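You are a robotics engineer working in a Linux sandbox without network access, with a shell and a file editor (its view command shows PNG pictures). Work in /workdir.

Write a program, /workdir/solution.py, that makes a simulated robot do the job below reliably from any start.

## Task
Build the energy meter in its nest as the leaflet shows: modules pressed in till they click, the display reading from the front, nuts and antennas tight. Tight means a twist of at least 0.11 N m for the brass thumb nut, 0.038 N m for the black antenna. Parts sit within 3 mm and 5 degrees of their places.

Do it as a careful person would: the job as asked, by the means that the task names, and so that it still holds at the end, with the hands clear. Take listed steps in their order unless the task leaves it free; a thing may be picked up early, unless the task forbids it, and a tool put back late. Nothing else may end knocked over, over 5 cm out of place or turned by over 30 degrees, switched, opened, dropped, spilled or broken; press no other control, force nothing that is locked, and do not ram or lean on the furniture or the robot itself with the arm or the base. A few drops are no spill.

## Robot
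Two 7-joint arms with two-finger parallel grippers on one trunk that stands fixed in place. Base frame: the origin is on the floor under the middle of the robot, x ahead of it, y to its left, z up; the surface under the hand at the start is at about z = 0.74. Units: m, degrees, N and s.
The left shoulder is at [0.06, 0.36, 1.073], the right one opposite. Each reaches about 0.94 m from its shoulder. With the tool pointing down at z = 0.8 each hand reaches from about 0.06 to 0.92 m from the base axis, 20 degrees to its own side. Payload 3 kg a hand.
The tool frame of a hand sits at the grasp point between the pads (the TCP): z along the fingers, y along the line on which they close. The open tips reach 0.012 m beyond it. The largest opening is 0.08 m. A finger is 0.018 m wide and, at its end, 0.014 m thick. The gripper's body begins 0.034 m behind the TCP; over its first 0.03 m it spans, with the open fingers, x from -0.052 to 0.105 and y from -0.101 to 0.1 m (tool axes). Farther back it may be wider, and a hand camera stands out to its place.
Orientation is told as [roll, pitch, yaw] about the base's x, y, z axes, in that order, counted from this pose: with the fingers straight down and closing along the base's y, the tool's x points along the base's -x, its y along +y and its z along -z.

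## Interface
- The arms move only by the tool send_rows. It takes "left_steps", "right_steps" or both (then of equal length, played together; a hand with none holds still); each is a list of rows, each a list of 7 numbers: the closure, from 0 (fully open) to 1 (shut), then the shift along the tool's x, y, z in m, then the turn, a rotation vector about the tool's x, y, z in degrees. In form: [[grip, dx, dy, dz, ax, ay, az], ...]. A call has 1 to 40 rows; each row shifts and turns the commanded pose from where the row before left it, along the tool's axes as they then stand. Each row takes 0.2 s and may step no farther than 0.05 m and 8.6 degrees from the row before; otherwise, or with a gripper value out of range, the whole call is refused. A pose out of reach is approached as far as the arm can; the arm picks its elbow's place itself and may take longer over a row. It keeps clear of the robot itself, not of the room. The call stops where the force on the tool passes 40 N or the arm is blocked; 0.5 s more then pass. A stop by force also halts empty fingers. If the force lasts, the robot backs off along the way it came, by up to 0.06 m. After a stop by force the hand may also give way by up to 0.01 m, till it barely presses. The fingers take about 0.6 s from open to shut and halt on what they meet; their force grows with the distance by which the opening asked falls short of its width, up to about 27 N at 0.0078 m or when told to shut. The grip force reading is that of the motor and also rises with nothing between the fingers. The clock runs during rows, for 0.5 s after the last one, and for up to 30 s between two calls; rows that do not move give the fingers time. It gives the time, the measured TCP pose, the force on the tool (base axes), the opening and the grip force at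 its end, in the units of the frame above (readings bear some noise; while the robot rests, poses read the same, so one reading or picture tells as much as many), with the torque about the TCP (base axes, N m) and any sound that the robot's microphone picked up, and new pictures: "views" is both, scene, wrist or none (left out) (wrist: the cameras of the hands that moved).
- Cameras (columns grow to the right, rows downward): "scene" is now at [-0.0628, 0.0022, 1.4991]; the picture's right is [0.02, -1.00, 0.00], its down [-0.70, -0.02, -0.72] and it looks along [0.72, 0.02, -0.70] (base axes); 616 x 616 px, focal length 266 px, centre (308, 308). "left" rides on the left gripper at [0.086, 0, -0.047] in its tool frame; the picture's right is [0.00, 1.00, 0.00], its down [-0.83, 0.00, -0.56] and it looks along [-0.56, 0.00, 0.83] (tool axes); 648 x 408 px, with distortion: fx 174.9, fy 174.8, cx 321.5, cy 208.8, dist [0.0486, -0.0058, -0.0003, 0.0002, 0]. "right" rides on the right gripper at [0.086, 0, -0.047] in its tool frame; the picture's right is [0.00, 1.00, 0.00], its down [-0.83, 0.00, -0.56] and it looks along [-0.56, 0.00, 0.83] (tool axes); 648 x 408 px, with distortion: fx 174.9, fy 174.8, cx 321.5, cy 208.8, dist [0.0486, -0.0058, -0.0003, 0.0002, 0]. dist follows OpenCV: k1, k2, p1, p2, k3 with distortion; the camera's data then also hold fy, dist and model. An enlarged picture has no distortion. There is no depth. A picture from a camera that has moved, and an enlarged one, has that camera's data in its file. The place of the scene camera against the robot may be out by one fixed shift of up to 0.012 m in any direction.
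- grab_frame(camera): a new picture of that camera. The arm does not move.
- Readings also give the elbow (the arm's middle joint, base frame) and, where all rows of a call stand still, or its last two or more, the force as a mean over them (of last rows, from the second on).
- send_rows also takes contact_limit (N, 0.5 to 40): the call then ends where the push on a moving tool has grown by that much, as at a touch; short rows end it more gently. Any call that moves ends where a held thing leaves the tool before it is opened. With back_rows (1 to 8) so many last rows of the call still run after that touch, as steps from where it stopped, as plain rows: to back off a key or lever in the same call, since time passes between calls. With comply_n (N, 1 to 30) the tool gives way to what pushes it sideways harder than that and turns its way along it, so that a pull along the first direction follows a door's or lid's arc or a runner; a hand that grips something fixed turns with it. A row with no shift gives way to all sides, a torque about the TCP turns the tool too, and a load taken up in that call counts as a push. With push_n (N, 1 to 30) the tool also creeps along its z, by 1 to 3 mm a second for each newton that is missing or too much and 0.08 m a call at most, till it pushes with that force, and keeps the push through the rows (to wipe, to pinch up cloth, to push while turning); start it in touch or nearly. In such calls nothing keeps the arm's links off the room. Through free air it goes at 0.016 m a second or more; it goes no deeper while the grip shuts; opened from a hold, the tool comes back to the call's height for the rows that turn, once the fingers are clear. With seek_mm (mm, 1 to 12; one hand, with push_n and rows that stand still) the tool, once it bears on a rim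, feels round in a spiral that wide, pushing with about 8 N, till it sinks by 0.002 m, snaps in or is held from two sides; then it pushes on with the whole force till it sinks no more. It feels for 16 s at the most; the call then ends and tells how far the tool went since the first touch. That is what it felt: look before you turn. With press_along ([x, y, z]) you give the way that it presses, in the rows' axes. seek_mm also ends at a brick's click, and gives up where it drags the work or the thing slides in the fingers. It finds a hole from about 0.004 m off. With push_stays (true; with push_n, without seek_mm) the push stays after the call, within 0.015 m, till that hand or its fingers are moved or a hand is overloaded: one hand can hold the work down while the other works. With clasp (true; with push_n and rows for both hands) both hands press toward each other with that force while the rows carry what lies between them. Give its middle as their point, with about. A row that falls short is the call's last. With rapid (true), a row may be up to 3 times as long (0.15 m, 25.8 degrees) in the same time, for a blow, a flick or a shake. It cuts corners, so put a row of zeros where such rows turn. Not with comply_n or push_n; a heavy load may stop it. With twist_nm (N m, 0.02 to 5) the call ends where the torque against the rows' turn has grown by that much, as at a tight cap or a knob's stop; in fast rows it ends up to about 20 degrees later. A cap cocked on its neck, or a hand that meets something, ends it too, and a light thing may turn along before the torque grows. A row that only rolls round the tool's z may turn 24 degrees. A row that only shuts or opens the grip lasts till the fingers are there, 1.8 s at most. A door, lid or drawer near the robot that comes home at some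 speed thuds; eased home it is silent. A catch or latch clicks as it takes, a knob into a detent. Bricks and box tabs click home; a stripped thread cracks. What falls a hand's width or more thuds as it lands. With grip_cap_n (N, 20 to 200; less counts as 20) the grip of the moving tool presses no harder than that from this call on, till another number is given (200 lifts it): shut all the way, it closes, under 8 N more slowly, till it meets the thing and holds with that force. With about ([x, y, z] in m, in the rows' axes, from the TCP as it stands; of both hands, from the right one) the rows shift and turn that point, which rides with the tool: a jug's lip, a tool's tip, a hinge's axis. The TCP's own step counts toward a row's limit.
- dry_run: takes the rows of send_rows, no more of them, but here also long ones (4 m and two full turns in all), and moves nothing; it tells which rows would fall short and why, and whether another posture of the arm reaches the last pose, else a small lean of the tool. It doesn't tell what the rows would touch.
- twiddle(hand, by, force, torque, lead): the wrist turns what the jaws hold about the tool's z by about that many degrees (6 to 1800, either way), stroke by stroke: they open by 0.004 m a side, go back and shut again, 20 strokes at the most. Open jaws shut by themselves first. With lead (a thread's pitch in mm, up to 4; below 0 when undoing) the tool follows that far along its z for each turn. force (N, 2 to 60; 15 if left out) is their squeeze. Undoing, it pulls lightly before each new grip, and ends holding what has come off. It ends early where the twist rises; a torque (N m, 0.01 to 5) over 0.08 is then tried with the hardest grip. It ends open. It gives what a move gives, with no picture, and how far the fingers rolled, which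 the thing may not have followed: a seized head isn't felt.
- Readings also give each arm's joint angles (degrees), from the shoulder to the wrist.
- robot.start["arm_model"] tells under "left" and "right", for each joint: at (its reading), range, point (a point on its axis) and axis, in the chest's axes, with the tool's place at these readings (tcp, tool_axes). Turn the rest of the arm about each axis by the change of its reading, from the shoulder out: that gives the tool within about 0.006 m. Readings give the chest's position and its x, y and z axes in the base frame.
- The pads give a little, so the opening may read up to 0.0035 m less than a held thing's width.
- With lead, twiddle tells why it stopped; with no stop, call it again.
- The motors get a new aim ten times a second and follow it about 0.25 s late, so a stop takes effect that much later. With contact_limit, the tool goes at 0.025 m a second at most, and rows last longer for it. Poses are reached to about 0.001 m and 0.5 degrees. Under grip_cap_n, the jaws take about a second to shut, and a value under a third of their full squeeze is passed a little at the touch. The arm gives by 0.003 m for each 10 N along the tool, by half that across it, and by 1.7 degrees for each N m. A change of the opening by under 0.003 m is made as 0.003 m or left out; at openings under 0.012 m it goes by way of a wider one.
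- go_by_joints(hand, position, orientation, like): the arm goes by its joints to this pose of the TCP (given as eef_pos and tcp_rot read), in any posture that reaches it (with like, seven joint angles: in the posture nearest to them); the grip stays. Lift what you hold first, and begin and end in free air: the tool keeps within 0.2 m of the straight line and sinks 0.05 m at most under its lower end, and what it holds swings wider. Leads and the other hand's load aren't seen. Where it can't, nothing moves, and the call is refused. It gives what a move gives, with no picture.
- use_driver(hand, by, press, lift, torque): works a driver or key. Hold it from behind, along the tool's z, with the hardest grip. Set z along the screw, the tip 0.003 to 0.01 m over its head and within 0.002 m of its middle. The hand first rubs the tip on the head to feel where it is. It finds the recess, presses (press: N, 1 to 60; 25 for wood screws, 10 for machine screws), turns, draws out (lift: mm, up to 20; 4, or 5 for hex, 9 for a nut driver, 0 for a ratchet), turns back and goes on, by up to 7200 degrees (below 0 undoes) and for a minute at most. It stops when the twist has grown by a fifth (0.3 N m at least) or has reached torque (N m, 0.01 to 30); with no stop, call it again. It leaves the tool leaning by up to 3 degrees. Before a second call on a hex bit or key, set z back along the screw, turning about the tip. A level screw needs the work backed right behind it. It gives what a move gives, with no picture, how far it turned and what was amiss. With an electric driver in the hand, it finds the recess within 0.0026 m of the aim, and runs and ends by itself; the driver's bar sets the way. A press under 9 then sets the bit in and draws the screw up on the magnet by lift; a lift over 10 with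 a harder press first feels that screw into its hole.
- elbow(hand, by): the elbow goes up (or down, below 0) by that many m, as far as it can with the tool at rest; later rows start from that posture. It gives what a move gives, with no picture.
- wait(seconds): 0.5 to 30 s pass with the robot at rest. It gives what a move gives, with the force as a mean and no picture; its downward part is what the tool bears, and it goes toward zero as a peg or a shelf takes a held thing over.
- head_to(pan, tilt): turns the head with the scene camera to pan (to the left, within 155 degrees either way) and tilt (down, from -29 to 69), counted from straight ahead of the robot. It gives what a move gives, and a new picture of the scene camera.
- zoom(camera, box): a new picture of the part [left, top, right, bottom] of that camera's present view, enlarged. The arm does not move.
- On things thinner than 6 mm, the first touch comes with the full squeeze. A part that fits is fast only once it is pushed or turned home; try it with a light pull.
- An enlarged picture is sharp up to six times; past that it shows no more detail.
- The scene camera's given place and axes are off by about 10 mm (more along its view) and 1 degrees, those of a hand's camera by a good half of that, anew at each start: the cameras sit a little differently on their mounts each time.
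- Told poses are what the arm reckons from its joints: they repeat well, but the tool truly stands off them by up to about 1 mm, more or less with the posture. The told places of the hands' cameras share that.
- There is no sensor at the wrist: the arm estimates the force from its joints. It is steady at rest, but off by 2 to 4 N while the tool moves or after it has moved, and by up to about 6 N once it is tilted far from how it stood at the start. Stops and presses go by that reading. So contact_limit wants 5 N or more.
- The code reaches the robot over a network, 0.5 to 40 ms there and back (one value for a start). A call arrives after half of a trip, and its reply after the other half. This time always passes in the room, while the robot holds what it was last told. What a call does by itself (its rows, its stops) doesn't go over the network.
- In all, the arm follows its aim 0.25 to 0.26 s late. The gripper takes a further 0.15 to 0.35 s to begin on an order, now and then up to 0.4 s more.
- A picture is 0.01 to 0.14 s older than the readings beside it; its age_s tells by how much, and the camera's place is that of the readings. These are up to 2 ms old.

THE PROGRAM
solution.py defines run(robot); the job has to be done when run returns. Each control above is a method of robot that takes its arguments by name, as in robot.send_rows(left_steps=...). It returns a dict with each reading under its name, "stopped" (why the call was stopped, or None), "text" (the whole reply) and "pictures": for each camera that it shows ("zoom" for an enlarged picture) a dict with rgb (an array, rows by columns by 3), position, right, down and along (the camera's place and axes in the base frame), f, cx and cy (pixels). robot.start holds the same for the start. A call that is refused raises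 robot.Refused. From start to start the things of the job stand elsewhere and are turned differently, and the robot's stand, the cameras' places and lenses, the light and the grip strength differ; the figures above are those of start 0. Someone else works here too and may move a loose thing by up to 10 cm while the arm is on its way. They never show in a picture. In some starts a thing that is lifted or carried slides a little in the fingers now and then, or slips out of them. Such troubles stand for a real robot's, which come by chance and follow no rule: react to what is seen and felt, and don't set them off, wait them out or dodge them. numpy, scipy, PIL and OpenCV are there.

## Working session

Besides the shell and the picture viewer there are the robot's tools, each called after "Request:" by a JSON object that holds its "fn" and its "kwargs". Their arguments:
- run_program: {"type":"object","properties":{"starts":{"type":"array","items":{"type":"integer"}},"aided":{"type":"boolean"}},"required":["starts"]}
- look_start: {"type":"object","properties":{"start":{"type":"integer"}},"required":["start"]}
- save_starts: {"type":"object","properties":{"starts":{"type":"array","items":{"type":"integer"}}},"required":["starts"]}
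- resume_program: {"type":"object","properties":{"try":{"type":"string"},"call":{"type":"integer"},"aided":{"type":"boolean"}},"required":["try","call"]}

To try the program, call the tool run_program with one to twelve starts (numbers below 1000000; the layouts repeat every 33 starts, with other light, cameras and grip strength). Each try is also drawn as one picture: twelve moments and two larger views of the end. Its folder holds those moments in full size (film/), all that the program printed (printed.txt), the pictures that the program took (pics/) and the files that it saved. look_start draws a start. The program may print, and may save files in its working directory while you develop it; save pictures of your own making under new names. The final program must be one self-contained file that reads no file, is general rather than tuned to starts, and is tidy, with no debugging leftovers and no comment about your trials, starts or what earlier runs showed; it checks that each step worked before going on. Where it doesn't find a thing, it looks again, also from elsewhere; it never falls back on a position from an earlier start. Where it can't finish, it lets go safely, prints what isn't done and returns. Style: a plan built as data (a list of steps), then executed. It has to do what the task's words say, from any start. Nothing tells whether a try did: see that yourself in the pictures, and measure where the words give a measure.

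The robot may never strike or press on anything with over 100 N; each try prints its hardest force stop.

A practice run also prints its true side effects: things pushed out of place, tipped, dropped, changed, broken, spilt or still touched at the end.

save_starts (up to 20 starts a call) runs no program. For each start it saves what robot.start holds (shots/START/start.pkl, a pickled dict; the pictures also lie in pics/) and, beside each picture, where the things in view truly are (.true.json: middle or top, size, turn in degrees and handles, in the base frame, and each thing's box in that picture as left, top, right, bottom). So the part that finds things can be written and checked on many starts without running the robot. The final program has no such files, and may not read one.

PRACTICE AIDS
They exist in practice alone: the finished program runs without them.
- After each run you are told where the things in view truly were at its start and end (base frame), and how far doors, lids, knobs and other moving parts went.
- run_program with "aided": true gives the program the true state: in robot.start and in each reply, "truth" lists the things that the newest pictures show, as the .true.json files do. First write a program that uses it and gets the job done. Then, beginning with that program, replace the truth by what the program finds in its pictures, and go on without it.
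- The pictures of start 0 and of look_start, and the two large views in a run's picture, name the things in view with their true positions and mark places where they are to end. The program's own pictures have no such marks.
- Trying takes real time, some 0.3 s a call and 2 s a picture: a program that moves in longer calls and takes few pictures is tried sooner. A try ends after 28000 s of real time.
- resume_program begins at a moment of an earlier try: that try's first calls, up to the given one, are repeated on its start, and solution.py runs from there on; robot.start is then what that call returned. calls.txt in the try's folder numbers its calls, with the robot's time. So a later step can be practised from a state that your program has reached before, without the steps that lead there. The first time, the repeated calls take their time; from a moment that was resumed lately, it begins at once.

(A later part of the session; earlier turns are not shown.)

```bash
cd /workdir/dev; cat src/10* src/15* src/30*
```

```text
import itertools
from dataclasses import dataclass, field, replace
from functools import cache, cached_property

import cv2
import numpy as np
from scipy import ndimage
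from scipy.spatial.transform import Rotation


class Trouble(Exception):
    """A step did not go as planned; it may be tried again."""


# ---------------------------------------------------------------- frames

def shift(x=0.0, y=0.0, z=0.0):
    pose = np.eye(4)
    pose[:3, 3] = x, y, z
    return pose


def spin(vector):
    """The turn about a rotation vector given in degrees."""
    pose = np.eye(4)
    pose[:3, :3] = cv2.Rodrigues(np.radians(np.asarray(vector, float)))[0]
    return pose


def turn(axis, degrees):
    return spin(np.eye(3)["xyz".index(axis)] * degrees)


def inv(pose):
    out = np.eye(4)
    out[:3, :3] = pose[:3, :3].T
    out[:3, 3] = -pose[:3, :3].T @ pose[:3, 3]
    return out


def apply(pose, points):
    return np.asarray(points, float) @ pose[:3, :3].T + pose[:3, 3]


def spots(x, y, z):
    """The points with all combinations of these coordinates."""
    return np.array(list(itertools.product(*(np.atleast_1d(v) for v in (x, y, z)))), float)


def raised(pose, height):
    return shift(0, 0, height) @ pose


def unit(vector):
    return vector / (np.linalg.norm(vector, axis=-1, keepdims=True) + 1e-12)


def wrap(degrees, period=360.0):
    return (degrees + period / 2) % period - period / 2


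def rotvec(pose):
    return np.degrees(Rotation.from_matrix(pose[:3, :3]).as_rotvec())


def apart(a, b):
    """Distance and angle between two poses."""
    return np.linalg.norm(a[:3, 3] - b[:3, 3]), np.linalg.norm(rotvec(inv(a) @ b))


def angle(u, v):
    return np.degrees(np.arccos(np.clip(unit(np.asarray(u, float)) @ unit(np.asarray(v, float)), -1, 1)))


def heading(pose):
    return np.degrees(np.arctan2(pose[1, 0], pose[0, 0]))


def nudged(pose, x, axes=np.eye(4)):
    """The pose shifted by x[:3] and turned about its origin by x[3:], both along the given axes."""
    out = spin(axes[:3, :3] @ x[3:6]) @ pose
    out[:3, 3] = pose[:3, 3] + axes[:3, :3] @ x[:3]
    return out


UP = np.array([0.0, 0.0, 1.0])
DOWN = np.diag([-1.0, 1.0, -1.0, 1.0])


def tool_pose(at, yaw=0.0, pitch=0.0, roll=0.0):
    """A pose of the tool; a positive pitch lifts its camera side."""
    return shift(*at) @ turn("z", yaw) @ DOWN @ turn("y", pitch) @ turn("x", roll)


def tool_angles(pose):
    """Yaw, pitch and roll as tool_pose takes them."""
    yaw, pitch, roll = Rotation.from_matrix(DOWN[:3, :3] @ pose[:3, :3]).as_euler("ZYX", degrees=True)
    return np.array([-yaw, pitch, roll])


# ---------------------------------------------------------------- solids
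# A box is a 4 x 4 matrix that maps the cube from -1 to 1 onto it; a solid is an array of boxes.

FAR = 30.0


def box(x, y, z):
    """A box from its three ranges; a single number stands for as much to either side."""
    low, high = np.array([r if np.ndim(r) else (-r, r) for r in (x, y, z)], float).T
    return shift(*(low + high) / 2) @ np.diag([*(high - low) / 2, 1])


def corners(solid):
    cube = np.array(list(itertools.product((-1, 1), (-1, 1), (-1, 1), (1,))))
    return (np.reshape(solid, (-1, 4, 4)) @ cube.T).transpose(0, 2, 1).reshape(-1, 4)[:, :3]


def clearance(solids, obstacles):
    """For each of the solids, how far it stays from the obstacles at least; zero or less where they meet."""
    reach, extent = np.abs(solids[..., :3, :3]).sum(-1), np.abs(obstacles[:, :3, :3]).sum(-1)
    low, high = (solids[..., :3, 3] - reach).min((0, 1), initial=np.inf), (solids[..., :3, 3] + reach).max((0, 1), initial=-np.inf)
    near = np.all((obstacles[:, :3, 3] + extent > low - FAR) & (obstacles[:, :3, 3] - extent < high + FAR), axis=1)
    obstacles, extent = obstacles[near], extent[near]
    loose = (np.abs(solids[:, :, None, :3, 3] - obstacles[:, :3, 3]) - reach[:, :, None] - extent).max(-1)
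    i, j, k = np.nonzero(loose < FAR)
    a, b = solids[i, j, :3], obstacles[k, :3]
    u, v = unit(a[..., :3].transpose(0, 2, 1)), unit(b[..., :3].transpose(0, 2, 1))
    axes = np.concatenate([u, v, unit(np.cross(u[:, :, None], v[:, None]).reshape(-1, 9, 3))], 1)
    gaps = np.abs(axes @ (a - b)[..., 3:])[..., 0] - np.abs(axes @ a[..., :3]).sum(-1) - np.abs(axes @ b[..., :3]).sum(-1)
    out = np.full(len(solids), FAR)
    np.minimum.at(out, i, gaps.max(1, initial=-FAR))
    return out


def hidden(points, eye, solid):
    """Which of the points the solid hides from the eye."""
    into = np.linalg.inv(solid)[:, :3]
    start = (into @ np.r_[eye, 1])[:, :, None]
    way = into[..., :3] @ (points - eye).T + 1e-9
    a, b = (-1 - start) / way, (1 - start) / way
    enter, leave = np.minimum(a, b).max(1), np.maximum(a, b).min(1)
    return ((enter < leave) & (enter < 1 - 1 / np.linalg.norm(points - eye, axis=1)) & (leave > 0)).any(0)


# ---------------------------------------------------------------- the robot

FULL_GAP = 80.0
TIP, PAD_TOP, PAD_HALF = 12.0, -5.4, 8.7
CAMERA_AXES = np.array([[0, -0.8267, -0.5626], [1, 0, 0], [0, -0.5626, 0.8267]])
CAMERA_AT = np.array([86.0, 0.0, -47.0])

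# The hand without its fingers: body, rear box, camera, camera bracket, wrist.
HAND = np.array([box(21, 102, (-56, -33.5)), box(31, 104, (-105, -56)), box((-53, -28), 20, (-110, -45.5)),
                 shift(89, 0, -68) @ turn("y", -32) @ box(12.7, 14, 12.7), box((20, 95), 15, (-105, -72)),
                 box(52, 52, (-260, -100))])

# The finger on the tool's +y side, with y counted from its pad: its solid, and the edges that the hand's camera sees.
FINGER = np.array([box(PAD_HALF, (0, 14.4), (PAD_TOP, TIP)), shift(0, 16, -13) @ turn("x", 30) @ box(10.3, 3.8, 8.5),
                   box(10.5, (16, 26), (-35, -20))])
FINGER_EDGES = np.array([
    [(-8.59, 8.2, -5.52), (-8.54, 0.3, -5.33)], [(-8.5, 8.1, -5.7), (8.5, 8.09, -5.67)],
    [(8.67, 9.5, -5.2), (8.69, 9.55, 9.0)], [(7.19, 9.9, 11.29), (7.08, 1.0, 11.16)],
    [(8.7, 14.49, -5.3), (8.44, 14.48, 8.4)], [(8.72, 15.69, -5.4), (10.08, 24.04, -20.05)],
    [(-9.12, 8.04, -5.64), (-10.33, 16.45, -20.21)],
])


def fingers(gap):
    return np.concatenate([turn("z", a) @ shift(0, gap / 2, 0) @ FINGER for a in (0, 180)])


def finger_edges(gap):
    return np.vstack([line(*(ends + [0, gap / 2, 0]) * [1, side, 1], 14) for ends in FINGER_EDGES for side in (1, -1)])


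def camera_pose(picture):
    """The camera's pose as the robot tells it."""
    pose = shift(*np.asarray(picture["position"]) * 1000)
    u, _, vt = np.linalg.svd(np.array([picture[k] for k in ("right", "down", "along")], float).T)
    pose[:3, :3] = u @ vt
    return pose


class Camera:
    """A camera that takes enlarged pictures, with its mounting error and its colour cast taken out."""

    def __init__(self, robot, name):
        self.robot, self.name = robot, name
        self.lens = robot.start["pictures"][name]
        self.size = np.array(self.lens["rgb"].shape[1::-1])
        self.error = np.eye(4)
        self.gain = np.full(3, 1 / 255, np.float32)

    def frame(self, told, points):
        """The corners of the part of the whole picture that shows the points, from that told pose."""
        q = apply(inv(told @ self.error), points)
        flat = q[:, :2] / np.maximum(q[:, 2:], 5.0)
        k1, k2 = self.lens.get("dist", (0, 0))[:2]
        r2 = np.minimum((flat ** 2).sum(1, keepdims=True), 5.0)
        pixels = flat * (1 + k1 * r2 + k2 * r2 ** 2) * self.lens["f"] + [self.lens["cx"], self.lens["cy"]]
        return pixels.min(0), pixels.max(0)

    def zoom(self, low, high):
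        """The told pose of the camera, and a picture of that part of its view."""
        least = self.size / 13
        half, middle = np.maximum((high - low) / 2, least), np.clip((low + high) / 2, least, self.size - least)
        part = np.r_[np.maximum(middle - half, 0), np.minimum(middle + half, self.size)]
        picture = self.robot.zoom(camera=self.name, box=np.round(part, 1).tolist())["pictures"]["zoom"]
        told = camera_pose(picture)
        centre = np.array([picture["cx"], picture["cy"]]) - 0.5
        return told, View(picture["rgb"].astype(np.float32) * self.gain, told @ self.error, picture["f"], centre)

    def balance(self, view, points, true_colour):
        """Set the colours right by points that mostly show a known colour."""
        self.gain = self.gain * np.float32(true_colour / np.median(sample(view.rgb, view.pixels(points[view.shows(points)])), axis=0))


class Arm:
    """One arm: its motions, its gripper and its camera."""

    def __init__(self, robot, name):
        self.robot, self.name = robot, name
        self.side = 1 if name == "left" else -1
        chest = np.array(robot.start["chest position"]) * 1000
        self.shoulder = chest + np.array(robot.start["arm_model"][name]["point"][0]) * 1000
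        self.park = tool_pose((400, self.side * 455, 1000))
        self.camera = Camera(robot, name)
        self.offsets = []
        self.opening, self.clicked = FULL_GAP, False
        self.read(robot.start)
        self.aim = self.pose.copy()

    def read(self, reply):
        self.reply = reply
        self.pose = shift(*np.array(reply[self.name + "_eef_pos"]) * 1000)
        self.pose[:3, :3] = Rotation.from_euler("xyz", reply[self.name + "_tcp_rot"], degrees=True).as_matrix() @ DOWN[:3, :3]
        self.gap = reply[self.name + "_finger_gap"] * 1000
        self.force = np.array(reply[self.name + "_contact_force"])
        self.clicked |= "snap" in str(reply.get("heard"))
        return reply

    @property
    def parked(self):
        return apart(self.aim, self.park)[0] < 20

    def strain(self, poses):
        """How near each pose of the tool is to the limits of the arm with its elbow up: 0 at ease, over 1 out of reach."""
        def dot(a, b):
            return (a * b).sum(-1, keepdims=True)

        z = poses[:, :3, 2]
        flange = poses[:, :3, 3] - 207 * z - self.shoulder
        forearm = unit(unit(flange * [1, 1, 0]) - 0.45 * UP)
        for _ in range(5):
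            out = unit(forearm - z * dot(forearm, z))
            wrist = flange - 88 * out
            span = np.clip(np.sqrt(dot(wrist, wrist)), 100, 719)
            dip = np.arccos((span ** 2 + 392.8 ** 2 - 326.6 ** 2) / (2 * span * 392.8)) + np.radians(12.1)
            across = unit(np.cross(UP, wrist))
            forearm = unit(wrist) * np.cos(dip) + np.cross(across, unit(wrist)) * np.sin(dip)
        bend, twist = np.degrees(np.arccos(np.clip([dot(forearm, z), dot(np.cross(out, z), across)], -1, 1)))
        roll = self.side * np.degrees(np.arctan2(dot(out, poses[:, :3, 1]), -dot(out, poses[:, :3, 0])))
        crowding = np.linalg.norm(poses[:, :2, 3] - self.park[:2, 3] * [1, -1], axis=1, keepdims=True)
        limits = [(400 - crowding) / 150, (span - 670) / 38, (360 - span) / 90, (32 - bend) / 20, (twist - 70) / 45,
                  (45 - np.abs(wrap(roll + 135))) / 22]
        return np.maximum(np.max(limits, axis=0)[:, 0], 0)

    def unwound(self, pose):
        """The tool's angles, the yaw counted so that turning between two of them keeps within the wrist's range."""
        angles = tool_angles(pose)
        out = pose[:3, 3] - self.shoulder
        middle = np.degrees(np.arctan2(out[1], out[0])) - 45 * self.side
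        angles[0] = middle + wrap(angles[0] - middle)
        return angles

    def between(self, a, b, step):
        """Poses from a to b that speed up and slow down, step apart at the most."""
        first, last = (np.r_[pose[:3, 3], self.unwound(pose)] for pose in (a, b))
        rows = max(np.linalg.norm((last - first)[:3]) / step, np.abs(last - first)[3:].sum() / 8.0)
        if rows <= 1:
            return [b]
        index = np.arange(int(np.ceil(rows)) + 2)
        speed = np.minimum((np.minimum(index, index[::-1]) + 0.5) / 2, 1.0)
        return [tool_pose(x[:3], *x[3:]) for x in first + np.outer(np.cumsum(speed) / speed.sum(), last - first)]

    def play(self, poses, **options):
        """Send the poses as rows; the reply tells why they stopped, if they did."""
        closure = float(np.clip(1 - self.opening / FULL_GAP, 0, 1))
        for first in range(0, len(poses), 40):
            rows = []
            for pose in poses[first:first + 40]:
                step = inv(self.aim) @ pose
                rows.append([closure, *np.round(step[:3, 3] / 1000, 6).tolist(), *np.round(rotvec(step), 4).tolist()])
                self.aim = pose
            self.read(self.robot.send_rows(**{self.name + "_steps": rows}, **options))
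            if self.reply["stopped"]:
                break
        distance, turned = apart(self.aim, self.pose)
        if self.reply["stopped"] or "push_n" in options or "comply_n" in options or distance > 4 or turned > 2:
            self.aim = self.pose.copy()
        return self.reply

    def go(self, *goals, step=45.0):
        """Move through free air by way of the goals."""
        for way in (goals, goals[-1:]):
            if self.play([pose for a, b in zip((self.aim, *way), way) for pose in self.between(a, b, step)])["stopped"]:
                raise Trouble(f"the {self.name} arm was stopped: {self.reply['stopped']}")
            distance, turned = apart(self.pose, goals[-1])
            if distance < 4 and turned < 2:
                return
            if distance > 20:
                break
        raise Trouble(f"the {self.name} arm fell short")

    def straighten(self):
        """Bring the elbow back up; over many moves it wanders aside, toward the wall or into the head's view."""
        def swung():
            return abs(self.reply[self.name + "_joint angles"][2])

        if swung() > 20:
            self.read(self.robot.elbow(hand=self.name, by=0.3))
        if swung() > 45 and self.parked:
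            self.read(self.robot.go_by_joints(hand=self.name, position=(self.park[:3, 3] / 1000).tolist(), orientation=[0, 0, 0],
                                              like=[-15 * self.side, -30, 0, 158, 0, 52, -15 * self.side]))
            self.aim = self.park.copy()

    def feel(self, goal, limit, step=4.0):
        """Move slowly till the goal is reached or the push grows by limit newtons; whether something was touched."""
        return bool(self.play(self.between(self.aim, goal, step), contact_limit=limit)["stopped"])

    def push(self, force, **options):
        """Push along the tool with that many newtons, then draw back till the push is gone."""
        self.play([self.aim] * (3 if options else 15), push_n=force, **options)
        for _ in range(3):
            if self.force[2] > 5:
                back = 0.5 * self.force[2]
                self.play([raised(self.aim, share * back) for share in (0.3, 0.7, 1, 1)])
                self.settle()
        self.aim = self.pose.copy()

    def twist(self, degrees, torque, lead):
        """Turn what is between the fingers, stroke by stroke; how far they rolled, and whether the torque was reached."""
        reply = self.read(self.robot.twiddle(hand=self.name, by=degrees, force=15, torque=torque, lead=lead))
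        self.aim, self.opening = self.pose.copy(), self.gap
        return reply.get("fingers rolled", 0), "torque" in str(reply["stopped"])

    def settle(self):
        """Rest a moment, and bring the reckoning of the commanded pose closer to the measured one."""
        self.read(self.robot.wait(seconds=0.5))
        miss = np.r_[self.pose[:3, 3] - self.aim[:3, 3], rotvec(self.pose @ inv(self.aim))]
        self.aim = nudged(self.aim, 0.4 * miss)

    def grip(self, opening, rows=1, **options):
        self.opening = opening
        return self.play([self.aim] * rows, **options)

    def mount(self):
        """The pose of the camera in the tool's frame, as the robot tells it."""
        pose = shift(*(np.mean(self.offsets, axis=0) if self.offsets else CAMERA_AT))
        pose[:3, :3] = CAMERA_AXES
        return pose

    def look(self, points):
        """An enlarged picture of the points, from where the arm rests."""
        told, view = self.camera.zoom(*self.camera.frame(self.pose @ self.mount(), points))
        self.offsets.append(apply(inv(self.pose), told[:3, 3]))
        view.tool = told @ inv(self.mount())
        view.screen = view.tool @ fingers(self.gap)
        return view

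    def calibrate(self):
        """Find how the camera sits on its mount, from the edges of the fingers at two openings."""
        views, edges = [], []
        for opening in (FULL_GAP, 24.0):
            self.grip(opening, rows=5)
            self.settle()
            view = self.look(corners(self.pose @ box(20, opening / 2 + 26, (-25, 19))))
            views.append(View(view.rgb, np.eye(4), view.f, view.centre))
            edges.append(finger_edges((opening + self.gap) / 2))
        edges = {id(view): placed(inv(self.mount()), some) for view, some in zip(views, edges)}
        shifts = np.array(list(itertools.product(np.arange(-15, 15.1, 1.5), repeat=3)))
        support = sum(edge_support(view, edges[id(view)][::3] + np.c_[shifts, 0 * shifts][:, None]) for view in views)
        fit = fit_pose(views, lambda view, _: edges[id(view)], np.eye(4), [10, 10, 10, 1, 1, 1], (2, 1.5, 1, 0.6, 0.4, 0.3),
                       start=shift(*shifts[support.argmax()]))
        if fit.share < 0.55:
            raise Trouble(f"the {self.name} camera does not see the fingers")
        self.camera.error = inv(fit.pose)
```

```bash
cd /workdir/dev; cat src/40* src/45* src/60*
```

```text
# ---------------------------------------------------------------- the parts
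# A board's frame lies in the middle of its top face with x toward the terminal or the antenna sockets.
# A small part's frame lies in its middle with z up; on the meter, its x runs along the boards.

@dataclass(eq=False)
class Kind:
    """What a part looks like, how it may lie, and where the fingers may take it.

    colours pairs a colour with points at which it shows. rests are the turns in which the part lies on a level
    surface, alike those that leave it as it is, guises those that only the mark on its top tells apart. A grip for
    fitting it is a point on its top, the width there along y, and how far the finger tips reach below that point.
    Let go at one of its tilts, the part rocks back onto its face.
    """
    name: str
    solid: np.ndarray
    edges: object
    colours: list
    rests: list
    alike: list
    grips: list
    round: bool = False
    flat: bool = False
    mark: np.ndarray = None
    guises: list = field(default_factory=lambda: LEVEL)
    tilts: tuple = (0,)

    @cached_property
    def hull(self):
        return corners(self.solid)

    @cached_property
    def radius(self):
        return np.linalg.norm(self.hull, axis=1).max()


def colour(hue=(0, 360), saturation=(0, 1), value=(0, 9)):
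    """The test for a colour in a picture that is balanced so that the bare table is a grey of about 0.6."""
    return lambda hsv: np.all((hsv >= [hue[0], saturation[0], value[0]]) & (hsv <= [hue[1], saturation[1], value[1]]), axis=-1)


GREEN = colour((95, 150), (0.45, 1), (0.08, 9))
PURPLE = colour((245, 300), (0.4, 1), (0.08, 9))
ORANGE = colour((15, 45), (0.5, 1), (0.25, 9))
BLUE = colour((198, 232), (0.64, 1), (0.12, 9))
BRASS = colour((32, 75), (0.35, 1), (0.1, 9))
BROWN = colour((10, 48), (0.2, 1), (0.06, 0.55))
BLACK = colour(value=(0, 0.2))
WHITE = colour(saturation=(0, 0.25), value=(0.3, 9))

LEVEL = [np.eye(4)]
HALF_TURNS = [turn("z", a) for a in (0, 180)]
FOUR_WAYS = [*HALF_TURNS, turn("x", 180), turn("y", 180)]
MARK_GRAIN = 0.125
SPINS = [turn("z", a) for a in range(0, 360, 15)]
STUDS = [(-80, 21), (-80, -21), (50, 21), (50, -21)]
POSTS = [(78, 18), (78, -18)]


def board_edges(sockets, eye):
    out = [oblong((0, 0, 0), 90, 28, 16, 0.06)]
    out += [arc((*stud, 0), radius, 14) for stud in STUDS for radius in (5.3, 3.0)]
    for x, half_x, half_y in sockets:
        out += [walls((x, 0), (half_x + 2.2, half_y + 2.2), 0, 3.6, eye, count=5),
                walls((x, 0), (half_x + 0.5, half_y + 0.5), 0, 3.6, eye, inside=True, count=5)]
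    return np.vstack(out)


def power_edges(eye):
    return np.vstack([board_edges([(-54, 11, 17), (-22, 7, 10), (2, 7, 10), (26, 7, 10)], eye),
                      block((73, 0, 7.5), (9, 20, 7.5), eye)])


def logic_edges(eye):
    return np.vstack([board_edges([(-48, 20, 13), (22, 15, 11)], eye), rim((-10, 0, 10.7), 6.3, eye, near=False),
                      *(flanks(post, 3.1, 4, 9, eye, 4) for post in POSTS)])


def cover_edges(eye):
    return np.vstack([oblong((0, 0, 0), 73, 28, 16, 0.06), oblong((-33, 0, 0), 18, 11), oblong((21.25, 10.65, 0), 30, 6.05),
                      *(arc((x, y, 0), 3.1, 14) for x, y, _ in spots((-65, 65), (-21, 21), 0))])


def antenna_edges(eye):
    return np.vstack([flanks((0, 0), 5.9, -29, -15, eye, 5), flanks((0, 0), 5.3, -11, 33, eye, 12),
                      rim((0, 0, -38), 5.7, eye, near=True), rim((0, 0, -30.2), 5.9, eye, near=True),
                      rim((0, 0, 36), 4.6, eye, near=False, half=1.0)])


def nest_edges(eye):
    out = [oblong((0, 0, 0), 96, 33, 16)]
    for stud in STUDS:
        out += [flanks(stud, 2.5, 10, 43, eye), flanks(stud, 2.5, 48, 55, eye, 3), rim((*stud, 4.4), 5.3, eye, near=True, count=6), arc((*stud, 57), 1.4, 6)]
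    return np.vstack(out)


def nut_edges(eye):
    return np.vstack([flanks((0, 0), 9.3, -4, 4.5, eye), arc((0, 0, 6.5), 8.6, 20), arc((0, 0, 6.5), 2.8, 14),
                      rim((0, 0, -4.5), 9, eye, near=True)])


def stencil(half, lines=(), frame=None):
    """The mark on a face of these half sizes: lines of text, each with its x and y range, or an embossed oblong."""
    ink = np.zeros(np.rint(2 * np.array(half[::-1]) / MARK_GRAIN).astype(int), np.float32)

    def pixel(x, y):
        return round((half[0] + x) / MARK_GRAIN), round((half[1] - y) / MARK_GRAIN)

    for text, x, y in lines:
        sheet = cv2.putText(np.zeros((90, 500), np.uint8), text, (9, 60), cv2.FONT_HERSHEY_SIMPLEX, 2, 1, 7)
        left, top, width, height = cv2.boundingRect(sheet)
        (a, b), (c, d) = pixel(x[0], y[1]), pixel(x[1], y[0])
        ink[b:d, a:c] = cv2.resize(sheet[top:top + height, left:left + width].astype(np.float32), (c - a, d - b))
    if frame:
        a = np.radians(np.arange(5, 360, 10))
        ring = np.c_[np.cos(a), np.sin(a)]
        cv2.polylines(ink, [np.array([pixel(*p) for p in 1.6 * ring + np.sign(ring) * (np.array(frame) - 1.6)])], True, 1, 2)
    return cv2.GaussianBlur(ink, (0, 0), 2)


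def module(name, half, colours, mark, face=None, outline=None, alike=LEVEL, guises=FOUR_WAYS):
    """A block that is pressed into a socket; face gives the half sizes of an oblong on its top."""
    def edges(eye):
        lines = [oblong((0, 0, half[2]), *face, 6, 0.2)] if face and eye[2] > half[2] + 0.15 * np.hypot(*eye[:2]) else []
        return np.vstack([outline(half, eye) if outline else block(np.zeros(3), half, eye), *lines])
    grips = [((0, 0, half[2]), 2 * half[1], bite) for bite in (8.5, 7, 5.5)]
    return Kind(name, np.array([box(*half)]), edges, colours, [*LEVEL, turn("y", 90), turn("x", 90)], alike, grips,
                mark=mark, guises=guises)


def turned(name, radius, half, bites, edges, colours, alike=SPINS, **more):
    return Kind(name, np.array([box(radius, radius, half)]), edges, colours, [*LEVEL, turn("y", 90)],
                alike, [((0, 0, half), 2 * radius, bite) for bite in bites], round=True, **more)


def board(name, solid, edges, colours, grips):
    return Kind(name, np.array(solid), edges, colours, LEVEL, LEVEL, grips, flat=True)


BARE = spots((-70, -35, 0, 35, 60), (-24, 24), 0)
POWER = board("power board", [box(90, 28, (-1.6, 0)), box((-67.2, 35.2), 12.2, (0, 3.8)), box((-67.2, -40.8), 19.2, (0, 3.8)),
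                              box((64, 82), 20, (0, 15))],
              power_edges, [(GREEN, BARE), (ORANGE, spots((67, 79), (-15, 0, 15), 15))],
              [((x, 0, 0), 56, bite) for bite in (4.2, 2.8) for x in (-15, 5, -35, -52)] + [((2, 0, 3.8), 24.4, 3), ((73, 0, 15), 40, 10)])
LOGIC = board("logic board", [box(90, 28, (-1.6, 0)), box((-70.2, 39.2), 15.2, (0, 3.8)), box((-16.3, -3.7), 6.3, (0, 10.7)),
                              box((73.5, 82.5), 22.5, (0, 9.5))],
              logic_edges, [(PURPLE, BARE), (BRASS, spots(78, (-18, 18), (3, 6))), (BLACK, spots((-12, -8), (-3, 3), 8))],
              [((x, 0, 0), 56, bite) for bite in (4.2, 2.8) for x in (-15, 5, -35, -52)] + [((-10, 0, 10.7), 12.6, 8)])
COVER = board("cover", [box(73, 28, (-18, 0))], cover_edges,
              [(WHITE, spots((-58, -12, 25, 58), (-22, 22), 0)), (colour((200, 240), (0.35, 1)), spots((-7, 49.5), (6, 10, 15), 0))],
              [((x, 0, 0), 56, 7) for x in (0, 20, -20)])
SUPPLY = module("supply module", (11, 17, 8), [(BLACK, spots((-7, 0, 7), (-12, 12), (-4, 6)))],
                stencil((8.5, 5.5), [("Haldruk", (-7.4, 7.4), (0.1, 3.1)), ("5 V 3 W", (-7.4, 7.4), (-3.7, -0.8))]))
TRANSFORMER = module("transformer", (7, 10, 9.5), [(BLUE, spots((-5, 5), (-7, 0, 7), (-7, 0, 7)))], stencil((5.3, 8.3), frame=(4.5, 7.5)),
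                     outline=bevelled, alike=HALF_TURNS, guises=[turn("x", a) for a in (0, 180, 90, 270)])
MARKED = {TRANSFORMER: module("transformer", (7, 10, 9.5), TRANSFORMER.colours, None, face=(4.5, 7.5), outline=bevelled)}
DISPLAY = module("display", (20, 13, 6.5), [(WHITE, spots((-18, 0, 18), (-11, 11), (-4, 6)))],
                 stencil((15.5, 8.6), [("00000.0", (-14.4, 14.4), (-0.2, 5.6)), ("kWh", (3.7, 14.4), (-7.9, -4))]), face=(17, 9.9))
RADIO = module("radio module", (15, 11, 6.2), [(lambda hsv: BROWN(hsv) | WHITE(hsv), spots((-11, 0, 11), (-7, 7), (-4, 4))),
                                                (BROWN, spots((-12, 12), (-8, 8), -4))],
               stencil((9.5, 5), [("Ionbury", (-7.7, 7.7), (-0.1, 3.8)), ("RM-24", (-6.3, 6.3), (-3.9, -1))]), face=(12.5, 8.5))
SPACER = turned("spacer", 6, 12, (13, 10), lambda eye: tube(6, 2.9, 12, eye), [(WHITE, spots((-3, 3), (-3, 3), (-9, -4, 1)))],
                [*SPINS, *(pose @ turn("y", 180) for pose in SPINS)])
NUT = turned("thumb nut", 9, 6.5, (9.5, 7.5), nut_edges, [(BRASS, spots((-5, 5), (-5, 5), (-4, 0, 5)))], tilts=(0, 20, -20))
ANTENNA = turned("antenna", 5.9, 38, (18,), antenna_edges, [(BLACK, spots((-2, 2), (-2, 2), (-20, -5, 10, 25))), (BRASS, spots((-3, 3), (-3, 3), -37))])
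NEST = board("nest", [box(104, 41, (-9, 0)), *(shift(*stud, 0) @ box(2.5, 2.5, (0, 57)) for stud in STUDS)], nest_edges,
             [(WHITE, spots((-60, -20, 20), (-15, 15), 0))], [])


# ---------------------------------------------------------------- the bench
# The bench's frame lies on the table under the middle of the nest, with x toward the leaflet and y to the left.

TABLE_HEIGHT = 740.0
MAT = box((-123, 135), 349, (0, 8))
MAT_COLOUR = np.array([0.27, 0.415, 0.58])
ON_MAT = spots(np.arange(-110, 121, 10), np.arange(-330, 331, 10), 8)
NEST_ON_BENCH = shift(0, 0, 17) @ turn("z", -90)
FIXTURES = np.array([
    box(600, 900, (-50, 0)), MAT,
    *(shift(-34, -160 - 48 * k, 8) @ box(2, 2, (0, 9)) for k in range(4)),  # pegs for the spacers
    *(shift(-85, -155 - 52 * k, 8) @ box(2, 2, (0, 6)) for k in range(4)),  # pegs for the nuts
    *(shift(x, y, 8) @ box(20, 4, (0, 9)) for x, y, _ in spots((5, 90), (190, 270), 0)),  # rails for the boards
    box((-147, 350), (-700, -389), (0, 81)), box((-110, 330), (-700, -420), (0, 145)),  # bin, and what is heaped in it
    box((-150, 320), (390, 700), (0, 70)), box((-900, 600), (690, 800), (0, 1200)),  # tray and wall
])
LEAFLET_ON_BENCH = shift(176, 0, 0) @ turn("y", 27)
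LEAFLET = np.array([box((0, 90), 209, (0, 305)), turn("y", -27) @ box((3, 195), 209, (0, 5))])
OPEN_TABLE = np.array([box((-395, 340), 389, 999), box((-395, -148), 520, 999)])


def within(solid, point):
    return bool((np.abs(np.linalg.inv(solid) @ np.r_[point, 1])[..., :3].max(-1) <= 1).any())


def bench_edges(eye):
    nest = placed(NEST_ON_BENCH, nest_edges(apply(inv(NEST_ON_BENCH), eye)))
    return np.vstack([oblong((6, 0, 8), 129, 349, 40, 0.04), nest])


class Ground:
    """What a loose part may lie on: the table, the mat, and the level solids on them."""

    def __init__(self, bench, *solids):
        boxes = np.concatenate([bench @ FIXTURES[:2], *solids])
        self.bench, self.into = bench, np.linalg.inv(boxes)[:, :2]
        self.tops = boxes[:, 2, 3] + np.abs(boxes[:, 2, 2])

    def heights(self, points):
        over = np.abs(self.into @ np.c_[points, np.ones(len(points))].T).max(1) <= 1
        return np.where(over, self.tops[:, None], self.tops[0]).max(0)

    def under(self, point):
        return np.r_[point[:2], self.heights(point[None])]

    def lifted(self, kind, pose):
        """The pose of a small part, raised as far as it seems to have sunk into the ground."""
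        sunk = self.under(pose[:3, 3])[2] - apply(squared(kind, pose), kind.hull)[:, 2].min()
        return raised(pose, sunk) if 0 < sunk < 1.5 and not kind.flat else pose

    def levels(self, point, reach):
        """The heights of the ground within reach of a point."""
        return np.unique(self.heights(point + reach * spots((-1, 0, 1), (-1, 0, 1), 0)))

    def places(self, view, pixels):
        """Where small things lie that the picture shows at these pixels."""
        out = view.at_height(pixels, self.tops[0] + 8)
        for level in np.unique(self.tops):
            points = view.at_height(pixels, level + 8)
            out = np.where(self.heights(points)[:, None] >= level, points, out)
        return out


# ---------------------------------------------------------------- planning grasps and moves

ROOM = 3.2  # between an open finger and the part that it is about to take
FACES = [np.eye(4), turn("y", 90), turn("y", -90), turn("x", 90), turn("x", -90), turn("y", 180)]


@dataclass
class Grasps:
    """Ways to hold a kind of part: the tool's poses in its frame, their widths and costs, and which suit fitting it."""
    poses: np.ndarray
    widths: np.ndarray
    costs: np.ndarray
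    straight: np.ndarray


def turning_anchors(half, tool):
    """Where a leaning tool may take a block of these half sizes and stay off the floor, before and after a quarter turn."""
    ups = np.sign(-tool[:3, 2]) * [1, 0, 1]
    finger, hand = (-(corners(tool @ solid) * ups).min(0) for solid in (FINGER, HAND))
    return [ups * np.maximum(np.maximum(finger + 0.9 + room, hand + 2 + 2 * room) - half, 0) for room in (0.5, 0.95, 2)]


@cache
def grasps_for(kind):
    rows = [(shift(*top) @ DOWN @ half_turn @ shift(0, 0, bite - TIP), width, 0.1 * rank, True)
            for rank, (top, width, bite) in enumerate(kind.grips) for half_turn in HALF_TURNS]
    for frame in [] if kind.flat else [np.eye(4), turn("x", 90)] + [turn("z", 90)] * (not kind.round):
        half = np.abs(apply(inv(frame), kind.hull)).max(0)
        line_contact = kind.round and frame[2, 2] > 0.5
        face = spots(np.arange(-1, 1.1) if line_contact else np.arange(0.5 - half[0], half[0]), 0, np.arange(0.5 - half[2], half[2]))
        anchors = spots((-6, -3, 0, 3, 6), 0, np.arange(-3, 4) * max(3.0, half[2] / 3.5))
        for side, lean in itertools.product((0, 90, 180, 270) if half[1] < 25 else (), (0, 12, -12, 24, -24, 35, -35, 37, -37)):
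            tool = turn("y", side + lean) @ DOWN @ shift(0, 0, -7)
            for anchor in [*anchors] * (abs(lean) < 36) + turning_anchors(half, tool) * (abs(lean) > 30):
                pose = shift(*anchor) @ tool
                x, _, z = apply(inv(pose), face).T
                hold = np.sum((np.abs(x) < PAD_HALF - 0.5) & (z > PAD_TOP) & (z < TIP - 1)) / (33 if line_contact else 140)
                if hold > 0.36 and z.min() > -28 and anchor @ pose[:3, 2] < 1:
                    cost = 0.1 + 0.8 * max(1 - hold, 0) + 0.02 * abs(x.mean()) + 0.3 * (kind.round and not line_contact)
                    rows += [(half_turn @ frame @ pose if frame[2, 2] > 0.5 else frame @ half_turn @ pose, 2 * half[1], cost, False)
                             for half_turn in HALF_TURNS]
    return Grasps(*map(np.array, zip(*rows)))


def hand_costs(arms, tools, gaps, obstacles):
    """What it costs each arm to have its tool at each pose with the fingers that far open; infinite where it can't."""
    costs = np.full((len(arms), len(tools)), np.inf)
    usable = np.flatnonzero((tools[:, 2, 2] < -np.cos(np.radians(57))) & (np.abs(tools[:, 2, 1]) < 0.56))
    strain = np.array([arm.strain(tools[usable]) for arm in arms])
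    usable, strain = usable[strain.min(0) < 1], strain[:, strain.min(0) < 1]
    room = np.zeros(len(usable))
    for gap in np.unique(gaps[usable]):
        some = gaps[usable] == gap
        room[some] = clearance(tools[usable[some], None] @ fingers(gap), obstacles) - 0.9
    clear = room > 0
    room[clear] = np.minimum(room[clear], (clearance(tools[usable[clear], None] @ HAND, obstacles) - 2) / 2)
    cost = 0.5 * strain ** 2 + 0.5 * np.exp(-np.abs(room) / 1.5) + 0.5 * (1 + tools[usable, 2, 2]) + tools[usable, 2, 1] ** 2
    costs[:, usable] = np.where((strain < 1) & (room > 0), cost, np.inf)
    return costs


@dataclass
class Move:
    """A part is taken by an arm whose tool stands at grasp in the part's frame, and brought to the goal.

    In a rough move it is not known how exactly the part sits in the fingers.
    """
    arm: Arm
    grasp: np.ndarray
    width: float
    goal: np.ndarray
    last: bool
    cost: float
    rough: bool = False


def plan_move(arms, kind, pose, target, fitting, stages, obstacles):
    """The first move of the cheapest way to bring a part to its target; on the way it may be set down at stages.

    For fitting, the last move must hold the part straight from above.
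    """
    grasps = grasps_for(kind)

    def costs(poses, only=slice(None)):
        tools = np.array(poses)[:, None] @ grasps.poses[only]
        gaps = np.broadcast_to(grasps.widths[only] + 2 * ROOM, tools.shape[:2]).ravel()
        out = np.full((len(poses), len(arms), len(grasps.poses)), np.inf)
        out[..., only] = hand_costs(arms, tools.reshape(-1, 4, 4), gaps, obstacles).reshape(len(arms), len(poses), -1).swapaxes(0, 1)
        return out

    def cheapest(start_costs, goals, goal_costs, last):
        total = start_costs.min(0) + grasps.costs + goal_costs.min(0) + 1
        a, g = np.unravel_index(total.argmin(), total.shape)
        variant = inv(pose) @ starts[start_costs[:, a, g].argmin()]
        goal = goals[goal_costs[:, a, g].argmin()] @ inv(variant)
        return Move(arms[a], variant @ grasps.poses[g], grasps.widths[g], goal, last, total[a, g])

    starts, targets = [squared(kind, pose) @ alike for alike in kind.alike], [target @ alike for alike in kind.alike]
    start_costs, target_costs = costs(starts), costs(targets, grasps.straight if fitting else slice(None))
    start_costs += 0.15 * np.array([arm.parked for arm in arms])[:, None]
    moves = [cheapest(start_costs, targets, target_costs, True)]
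    for floor in stages if start_costs.min() < np.inf else ():
        if min(move.cost for move in moves) < (2.8 if len(moves) == 1 else 3 + len(moves) / 2):
            break
        faces = LEVEL if kind.flat else [face for face in FACES if not kind.round or abs(face[2, 1]) < 0.5]
        stops = [[resting(kind, turn("z", yaw) @ turn("y", tilt) @ face, floor) for face in faces for yaw in range(0, 360, 30)]
                 for tilt in kind.tilts]
        stop_costs, onward = np.array([costs(poses) + abs(tilt) / 25 for poses, tilt in zip(stops, kind.tilts)]), target_costs.min(0)
        for _ in range(3):
            rest = (stop_costs[0] + grasps.costs + onward).min(axis=(1, 2))[:, None, None] + 1
            onward = np.minimum(onward, (stop_costs + rest).min((0, 1)))
        moves.append(cheapest(start_costs, np.concatenate(stops), np.concatenate(stop_costs + rest), False))
    return min(moves, key=lambda move: move.cost)


def plan_rough_move(arms, kind, pose, stages, obstacles):
    """A move for a part whose faces no hand gets at: it is taken by its corners, as if it were round, and brought to a stage."""
    hull = kind.hull @ pose[:3, :3].T
    proxy = turned(kind.name, np.hypot(*hull.T[:2]).max(), hull[:, 2].max(), (8,), None, None)
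    frame = shift(*pose[:3, 3])
    move = min((plan_move(arms, proxy, frame, resting(proxy, np.eye(4), floor), False, [], obstacles) for floor in stages),
               key=lambda move: move.cost)
    if move.cost == np.inf or kind.flat:
        raise Trouble(f"no hand gets at the {kind.name}")
    return replace(move, grasp=inv(pose) @ frame @ move.grasp, goal=move.goal @ inv(frame) @ pose, last=False, rough=True)


def route(arm, goal, solid, obstacles, lowest):
    """A low way up, across and down to the goal that is within reach, and on which the hand with this solid keeps well clear."""
    start, ways = arm.aim, []
    inward = unit((arm.shoulder - (start + goal)[:3, 3] / 2) * [1, 1, 0])
    for pull in (0, 50, 110, 180, -70):
        for height in np.arange(max(min(start[2, 3], goal[2, 3]), lowest), 1150, 15):
            way = [raised(pose, max(height - pose[2, 3], 0)) for pose in (start, goal)]
            if pull:
                poses = arm.between(*way, 20)
                way.insert(1, shift(*pull * inward) @ poses[(len(poses) - 1) // 2])
            poses = np.array([way[0], *(pose for a, b in itertools.pairwise(way) for pose in arm.between(a, b, 20))])
            if clearance(poses[:, None] @ solid, obstacles).min() > 14:
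                strain = arm.strain(poses)
                ways.append((strain.max(), [b for a, b in itertools.pairwise([start, *way, goal]) if max(apart(a, b)) > 0.1]))
                if strain.max() < max(0.85, strain[0] + 0.05, strain[-1] + 0.05):
                    return ways[-1][1]
                break
    if not ways:
        raise Trouble(f"the {arm.name} arm has no clear way")
    return min(ways, key=lambda way: way[0])[1]


def viewpoint(arms, point, distance, yaw, slant, obstacles):
    """An arm and a pose from which its camera sees the point, with about that yaw and that far from straight down."""
    options = spots(np.arange(-180, 180, 20), (0, -15, -30, 15), (5, 20, 35))
    tools = np.array([tool_pose((0, 0, 0), yaw + swing, pitch) for swing, pitch, _ in options])
    rays = tools[:, :3, 2] * np.cos(np.radians(options[:, 2:])) - tools[:, :3, 0] * np.sin(np.radians(options[:, 2:]))
    tools[:, :3, 3] = point - distance * rays - tools[:, :3, :3] @ CAMERA_AT
    solid = np.concatenate([HAND, fingers(30), fingers(FULL_GAP)])
    blocked = [hidden(point[None], point - distance * ray, obstacles)[0] for ray in rays]
    cost = np.abs(options[:, 0]) / 60 + np.abs(options[:, 1]) / 60 + np.abs(np.degrees(np.arccos(-rays[:, 2])) - slant) / 20
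    cost = np.where(clearance(tools[:, None] @ solid, obstacles) > 15, cost + 3 * np.array(blocked), np.inf)
    strain = np.array([arm.strain(tools) for arm in arms])
    cost = np.where(strain < 0.9, cost + strain + 2 * np.arange(len(arms))[:, None], np.inf)
    a, i = np.unravel_index(cost.argmin(), cost.shape)
    if cost[a, i] < np.inf:
        return arms[a], tools[i]
    if distance > 350:
        raise Trouble("no hand's camera gets a view of the place")
    return viewpoint(arms, point, 1.25 * distance, yaw, slant, obstacles)
```

```bash
cd /workdir/dev; cat src/70*
```

```text
# ---------------------------------------------------------------- keeping track of the workplace

SEEN = 0.24  # the least match at which a picture is taken to show a part
STOCK = {POWER: 1, LOGIC: 1, COVER: 1, TRANSFORMER: 3, NUT: 4, ANTENNA: 2, SUPPLY: 1, DISPLAY: 1, RADIO: 1, SPACER: 4}


class Part:
    """A part's pose; belief holds, for each of its guises, the evidence that this is how it truly lies."""

    def __init__(self, kind, pose):
        self.kind, self.frame = kind, pose
        self.belief = np.zeros(len(kind.guises))

    @property
    def pose(self):
        return self.frame @ self.kind.guises[self.belief.argmax()]

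    @pose.setter
    def pose(self, pose):
        self.frame = pose @ inv(self.kind.guises[self.belief.argmax()])

    @property
    def solid(self):
        return self.pose @ self.kind.solid

    @property
    def sure(self):
        return len(self.belief) == 1 or np.diff(np.sort(self.belief))[-1] > 0.3

    @property
    def look(self):
        """The kind with all the edges that the part is known to show."""
        return MARKED.get(self.kind, self.kind) if self.sure else self.kind

    def found_at(self, pose):
        """Take a new pose; what is known of the mark is kept if the part has not moved."""
        nearest = min((pose @ guise @ alike for guise in self.kind.guises for alike in self.kind.alike),
                      key=lambda variant: apart(variant, self.pose)[1])
        distance, turned = apart(nearest, self.pose)
        if self.belief.any() and distance < 8 and turned < 20:
            self.pose = nearest
        else:
            self.frame, self.belief = pose, 0 * self.belief
        if self.kind is TRANSFORMER:
            self.belief += [0.25 * (abs((self.frame @ guise)[:3, 2] @ pose[:3, 2]) > 0.7) for guise in self.kind.guises]

    def read_mark(self, view):
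        for i, guise in enumerate(self.kind.guises if self.kind.mark is not None else ()):
            score, facing = mark_match(self.kind, view, self.frame @ guise)
            self.belief[i] += max(facing - 0.25, 0) * max((score - 0.28) / 0.08, -1.5)


class Workplace:
    """Knows where the bench and the parts are, and moves the arms among them."""

    def __init__(self, robot):
        self.arms = [Arm(robot, "left"), Arm(robot, "right")]
        self.head = Camera(robot, "scene")
        self.loose, self.fitted, self.last_seen, self.doubts = [], [], {}, 0
        self.held = self.move = None
        self.bench, self.leaflet = None, LEAFLET_ON_BENCH

    @property
    def nest(self):
        return self.bench @ NEST_ON_BENCH

    def obstacles(self, but=None):
        parts = [part.solid for part in self.loose + self.fitted if part is not but and part is not self.held]
        return np.concatenate([self.bench @ FIXTURES, self.bench @ self.leaflet @ LEAFLET, self.nest @ NEST.solid, *parts])

    def ground(self, but=None):
        solids = [part.solid for part in self.fitted + [part for part in self.loose if part.kind.flat and part is not but]]
        return Ground(self.bench, self.nest @ NEST.solid[:1], *solids)

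    def missing(self, kind):
        return STOCK[kind] - sum(part.kind is kind for part in self.loose + self.fitted)

    def lose(self, part, place):
        """Strike a part that is not where it should be off the list, and note where to look for it."""
        self.loose = [other for other in self.loose if other is not part]
        self.last_seen[part.kind] = self.ground().under(place)
        self.held = None
        self.doubts += 1

    def travel(self, arm, goal):
        """Bring an arm's tool to the goal; the other arm makes room first."""
        for other in self.arms:
            if other is not arm:
                self.drive(other, other.park)
        self.drive(arm, goal)

    def drive(self, arm, goal):
        distance, turned = apart(arm.aim, goal)
        if distance > 4 or turned > 2:
            load = [inv(self.move.grasp) @ self.held.kind.solid] if self.held and arm is self.move.arm else []
            lowest = self.bench[2, 3] + 110 if distance > 120 and not load else 0
            way = route(arm, goal, np.concatenate([HAND, fingers(arm.gap), *load]), self.obstacles(), lowest)
            arm.go(*way, step=30 if load else 45)
            arm.straighten()
        elif distance > 0.05 or turned > 0.05:
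            arm.go(goal)

    def park(self):
        for arm in self.arms:
            self.drive(arm, arm.park)

    def picture(self, arm, points, but=None):
        """A picture of the points from an arm's camera, with all that may hide them."""
        view = arm.look(points)
        view.screen = np.concatenate([view.screen, self.obstacles(but)[2:]])
        return view

    def visit(self, arms, point, distance, yaw, slant, but=None):
        """Bring a camera to where it sees the point; the arm that carries it."""
        arm, pose = viewpoint(arms, point, distance, yaw, slant, self.obstacles(but))
        self.travel(arm, pose)
        arm.settle()
        return arm

    def take_bearings(self):
        """Calibrate the cameras, and find the mat, the nest and the leaflet."""
        for arm in self.arms:
            arm.go(tool_pose((520, arm.side * 200, 1000), 0, 30))
            arm.calibrate()
            arm.go(arm.park)
        seen = self.find_mat()
        self.bench = shift(*seen[:2, 3], TABLE_HEIGHT) @ turn("z", heading(seen))
        self.bench = self.find_nest(self.arms[0], 60)
        left, right = (self.find_nest(arm, 12) for arm in self.arms)
        self.bench = shift(*(left + right)[:3, 3] / 2) @ turn("z", (heading(left) + heading(right)) / 2)
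        told = camera_pose(self.head.lens)
        self.head.error = inv(told) @ self.bench @ inv(seen) @ told

    def find_mat(self):
        """The pose of the bench as the head's camera sees it."""
        _, whole = self.head.zoom(np.zeros(2), self.head.size)
        hsv = cv2.cvtColor(whole.rgb * np.float32(0.6 / np.median(whole.rgb, axis=(0, 1))), cv2.COLOR_RGB2HSV)
        labels, _ = ndimage.label(colour((195, 235), (0.3, 0.75))(hsv))
        rows, columns = np.nonzero(labels == np.bincount(labels.ravel())[1:].argmax() + 1)
        centre, sides, yaw = cv2.minAreaRect(np.float32(whole.at_height(np.c_[columns, rows], TABLE_HEIGHT + 8)[:, :2]))
        bench = shift(*centre, TABLE_HEIGHT) @ turn("z", wrap(yaw + 90 * (sides[0] > sides[1]), 180)) @ shift(-MAT[0, 3], 0, 0)
        _, view = self.head.zoom(*self.head.frame(camera_pose(self.head.lens), corners(bench @ box(190, 400, 0))))
        slid = [shift(*depth * unit(bench[:3, 3] - view.eye)) @ bench for depth in range(-90, 91, 15)]
        fit = best(fit_pose([view], seen_edges(bench_edges), start, [30, 30, 15, 1, 1, 2], (12, 8, 5, 3, 2, 2))
                   for pose in slid for start in likeliest(view, bench_edges, pose, 40, 5, np.arange(-3, 4))[:3])
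        if fit.share < 0.5:
            raise Trouble("the mat is not to be seen")
        self.head.balance(view, apply(fit.pose, ON_MAT), MAT_COLOUR)
        return fit.pose

    def find_nest(self, arm, reach):
        """The pose of the bench as an arm's camera sees it, from the nest that lies within reach mm of where it is taken to be."""
        self.visit([arm], self.nest[:3, 3], 330, -90 * arm.side, 20)
        view = arm.look(corners(self.nest @ box(113 + reach, 53 + reach, (0, 60))))
        fit = best(fit_pose([view], seen_edges(nest_edges), start, [5, 5, 3, 0.02, 0.02, 2], (5, 3, 2, 1.2, 0.8, 0.8))
                   for start in likeliest(view, nest_edges, self.nest, reach, 2, (-2, 0, 2))[:6])
        if fit.share < 0.68:
            raise Trouble("the nest is not to be seen")
        bench = fit.pose @ inv(NEST_ON_BENCH)
        arm.camera.balance(view, apply(bench, ON_MAT), MAT_COLOUR)
        return bench

    def overview(self):
        """A sharp picture of the whole table from the head's camera."""
        self.park()
        told = camera_pose(self.head.lens)
        tiles = [self.bench @ shift(x, y, 0) @ box(185, 165, 0) for x, y, _ in spots((-210, 140), (-290, 0, 290), 0)]
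        return mosaic([self.head.zoom(*self.head.frame(told, corners(tile)))[1] for tile in tiles])

    def survey(self):
        """Find the leaflet and all loose parts."""
        view, ground = self.overview(), Ground(self.bench)
        self.leaflet = shift(0, leaflet_offset(view, self.bench), 0) @ LEAFLET_ON_BENCH
        self.loose, places = [], blobs(view, ground)
        for kind, count in STOCK.items():
            self.loose += [Part(kind, fit.pose) for fit in detect(kind, view, ground, places, self.obstacles()[2:])[:count]]

    def lookouts(self, place):
        """Pictures in which to search: round a place if one is given, then of all the table, from the head and from the hands."""
        def from_above(point, yaw, slant):
            arm = self.visit(self.handiest(point), point, 330, yaw, slant)
            return arm.look(corners(shift(*point) @ box(140, 140, 0)))

        if place is not None:
            yield from_above(place, 0, 15)
        yield self.overview()
        if place is not None:
            yield from_above(place, 150, 30)
        for point in apply(self.bench, spots((0, 220, -250), (-270, 0, 270), 0)):
            yield from_above(point, 0, 10)

    def search(self, kind):
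        """Look for a missing part till one stands up to a close look."""
        tried = [part.pose[:3, 3] for part in self.loose + self.fitted if part.kind is kind]
        known = np.reshape(tried, (-1, 3))
        for view in self.lookouts(self.last_seen.pop(kind, None)):
            ground = self.ground()
            fits = [fit for fit in detect(kind, view, ground, blobs(view, ground), self.obstacles()[2:]) if fit.share > SEEN
                    and all(np.linalg.norm(np.cross(unit(fit.pose[:3, 3] - view.eye), place - view.eye)) > 8 for place in tried)]
            for fit in fits[:3]:
                part = Part(kind, fit.pose)
                if self.recognize(part) and np.all(np.linalg.norm(known - part.pose[:3, 3], axis=1) > 10):
                    self.loose.append(part)
                    return
                tried.append(fit.pose[:3, 3])

    def handiest(self, place):
        """The arms, first the one that gets to a place with more ease."""
        return sorted(self.arms, key=lambda arm: arm.strain(tool_pose(place)[None])[0] - 0.001 * arm.side * place[1] + 0.4 * arm.parked)

    def recognize(self, part):
        """Find a loose part's pose from close by; whether it is there."""
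        kind, place = part.kind, part.pose[:3, 3]
        arm = self.visit(self.handiest(place), place, 130 + kind.radius, 70 * self.doubts, 45 if kind is ANTENNA else 28, part)
        view = self.picture(arm, corners(shift(*place) @ box(*3 * [0.8 * kind.radius + 14])), part)
        fit = locate(kind, view, self.ground(part), place, 14)
        if fit.share < SEEN:
            return False
        part.found_at(self.ground(part).lifted(kind, fit.pose))
        part.read_mark(view)
        return True

    def inspect(self, part):
        """Find a loose part's pose, and the side with its mark."""
        if not self.recognize(part):
            self.lose(part, part.pose[:3, 3])
            raise Trouble(f"the {part.kind.name} is not where it was seen")
        for i in np.argsort(-part.belief, kind="stable"):
            top, place = (part.frame @ part.kind.guises[i])[:3, 2], part.pose[:3, 3]
            if not part.sure and abs(top[2]) < 0.7:
                yaw = np.degrees(np.arctan2(-top[1], -top[0]))
                self.look_again(self.visit(self.handiest(place), place, 130 + part.kind.radius, yaw, 52, part), part)

    def close_up(self, arm, part):
        return self.picture(arm, corners(part.pose @ box(*(np.abs(part.kind.hull).max(0) + 7))), part)

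    def look_again(self, arm, part):
        """Improve what is known of a loose part by a picture from where the arm rests."""
        view = self.close_up(arm, part)
        fit = refine(part.look, view, part.pose)
        if fit.share < SEEN:
            self.lose(part, part.pose[:3, 3])
            raise Trouble(f"the {part.kind.name} has been moved")
        part.pose = self.ground(part).lifted(part.kind, fit.pose)
        part.read_mark(view)
```

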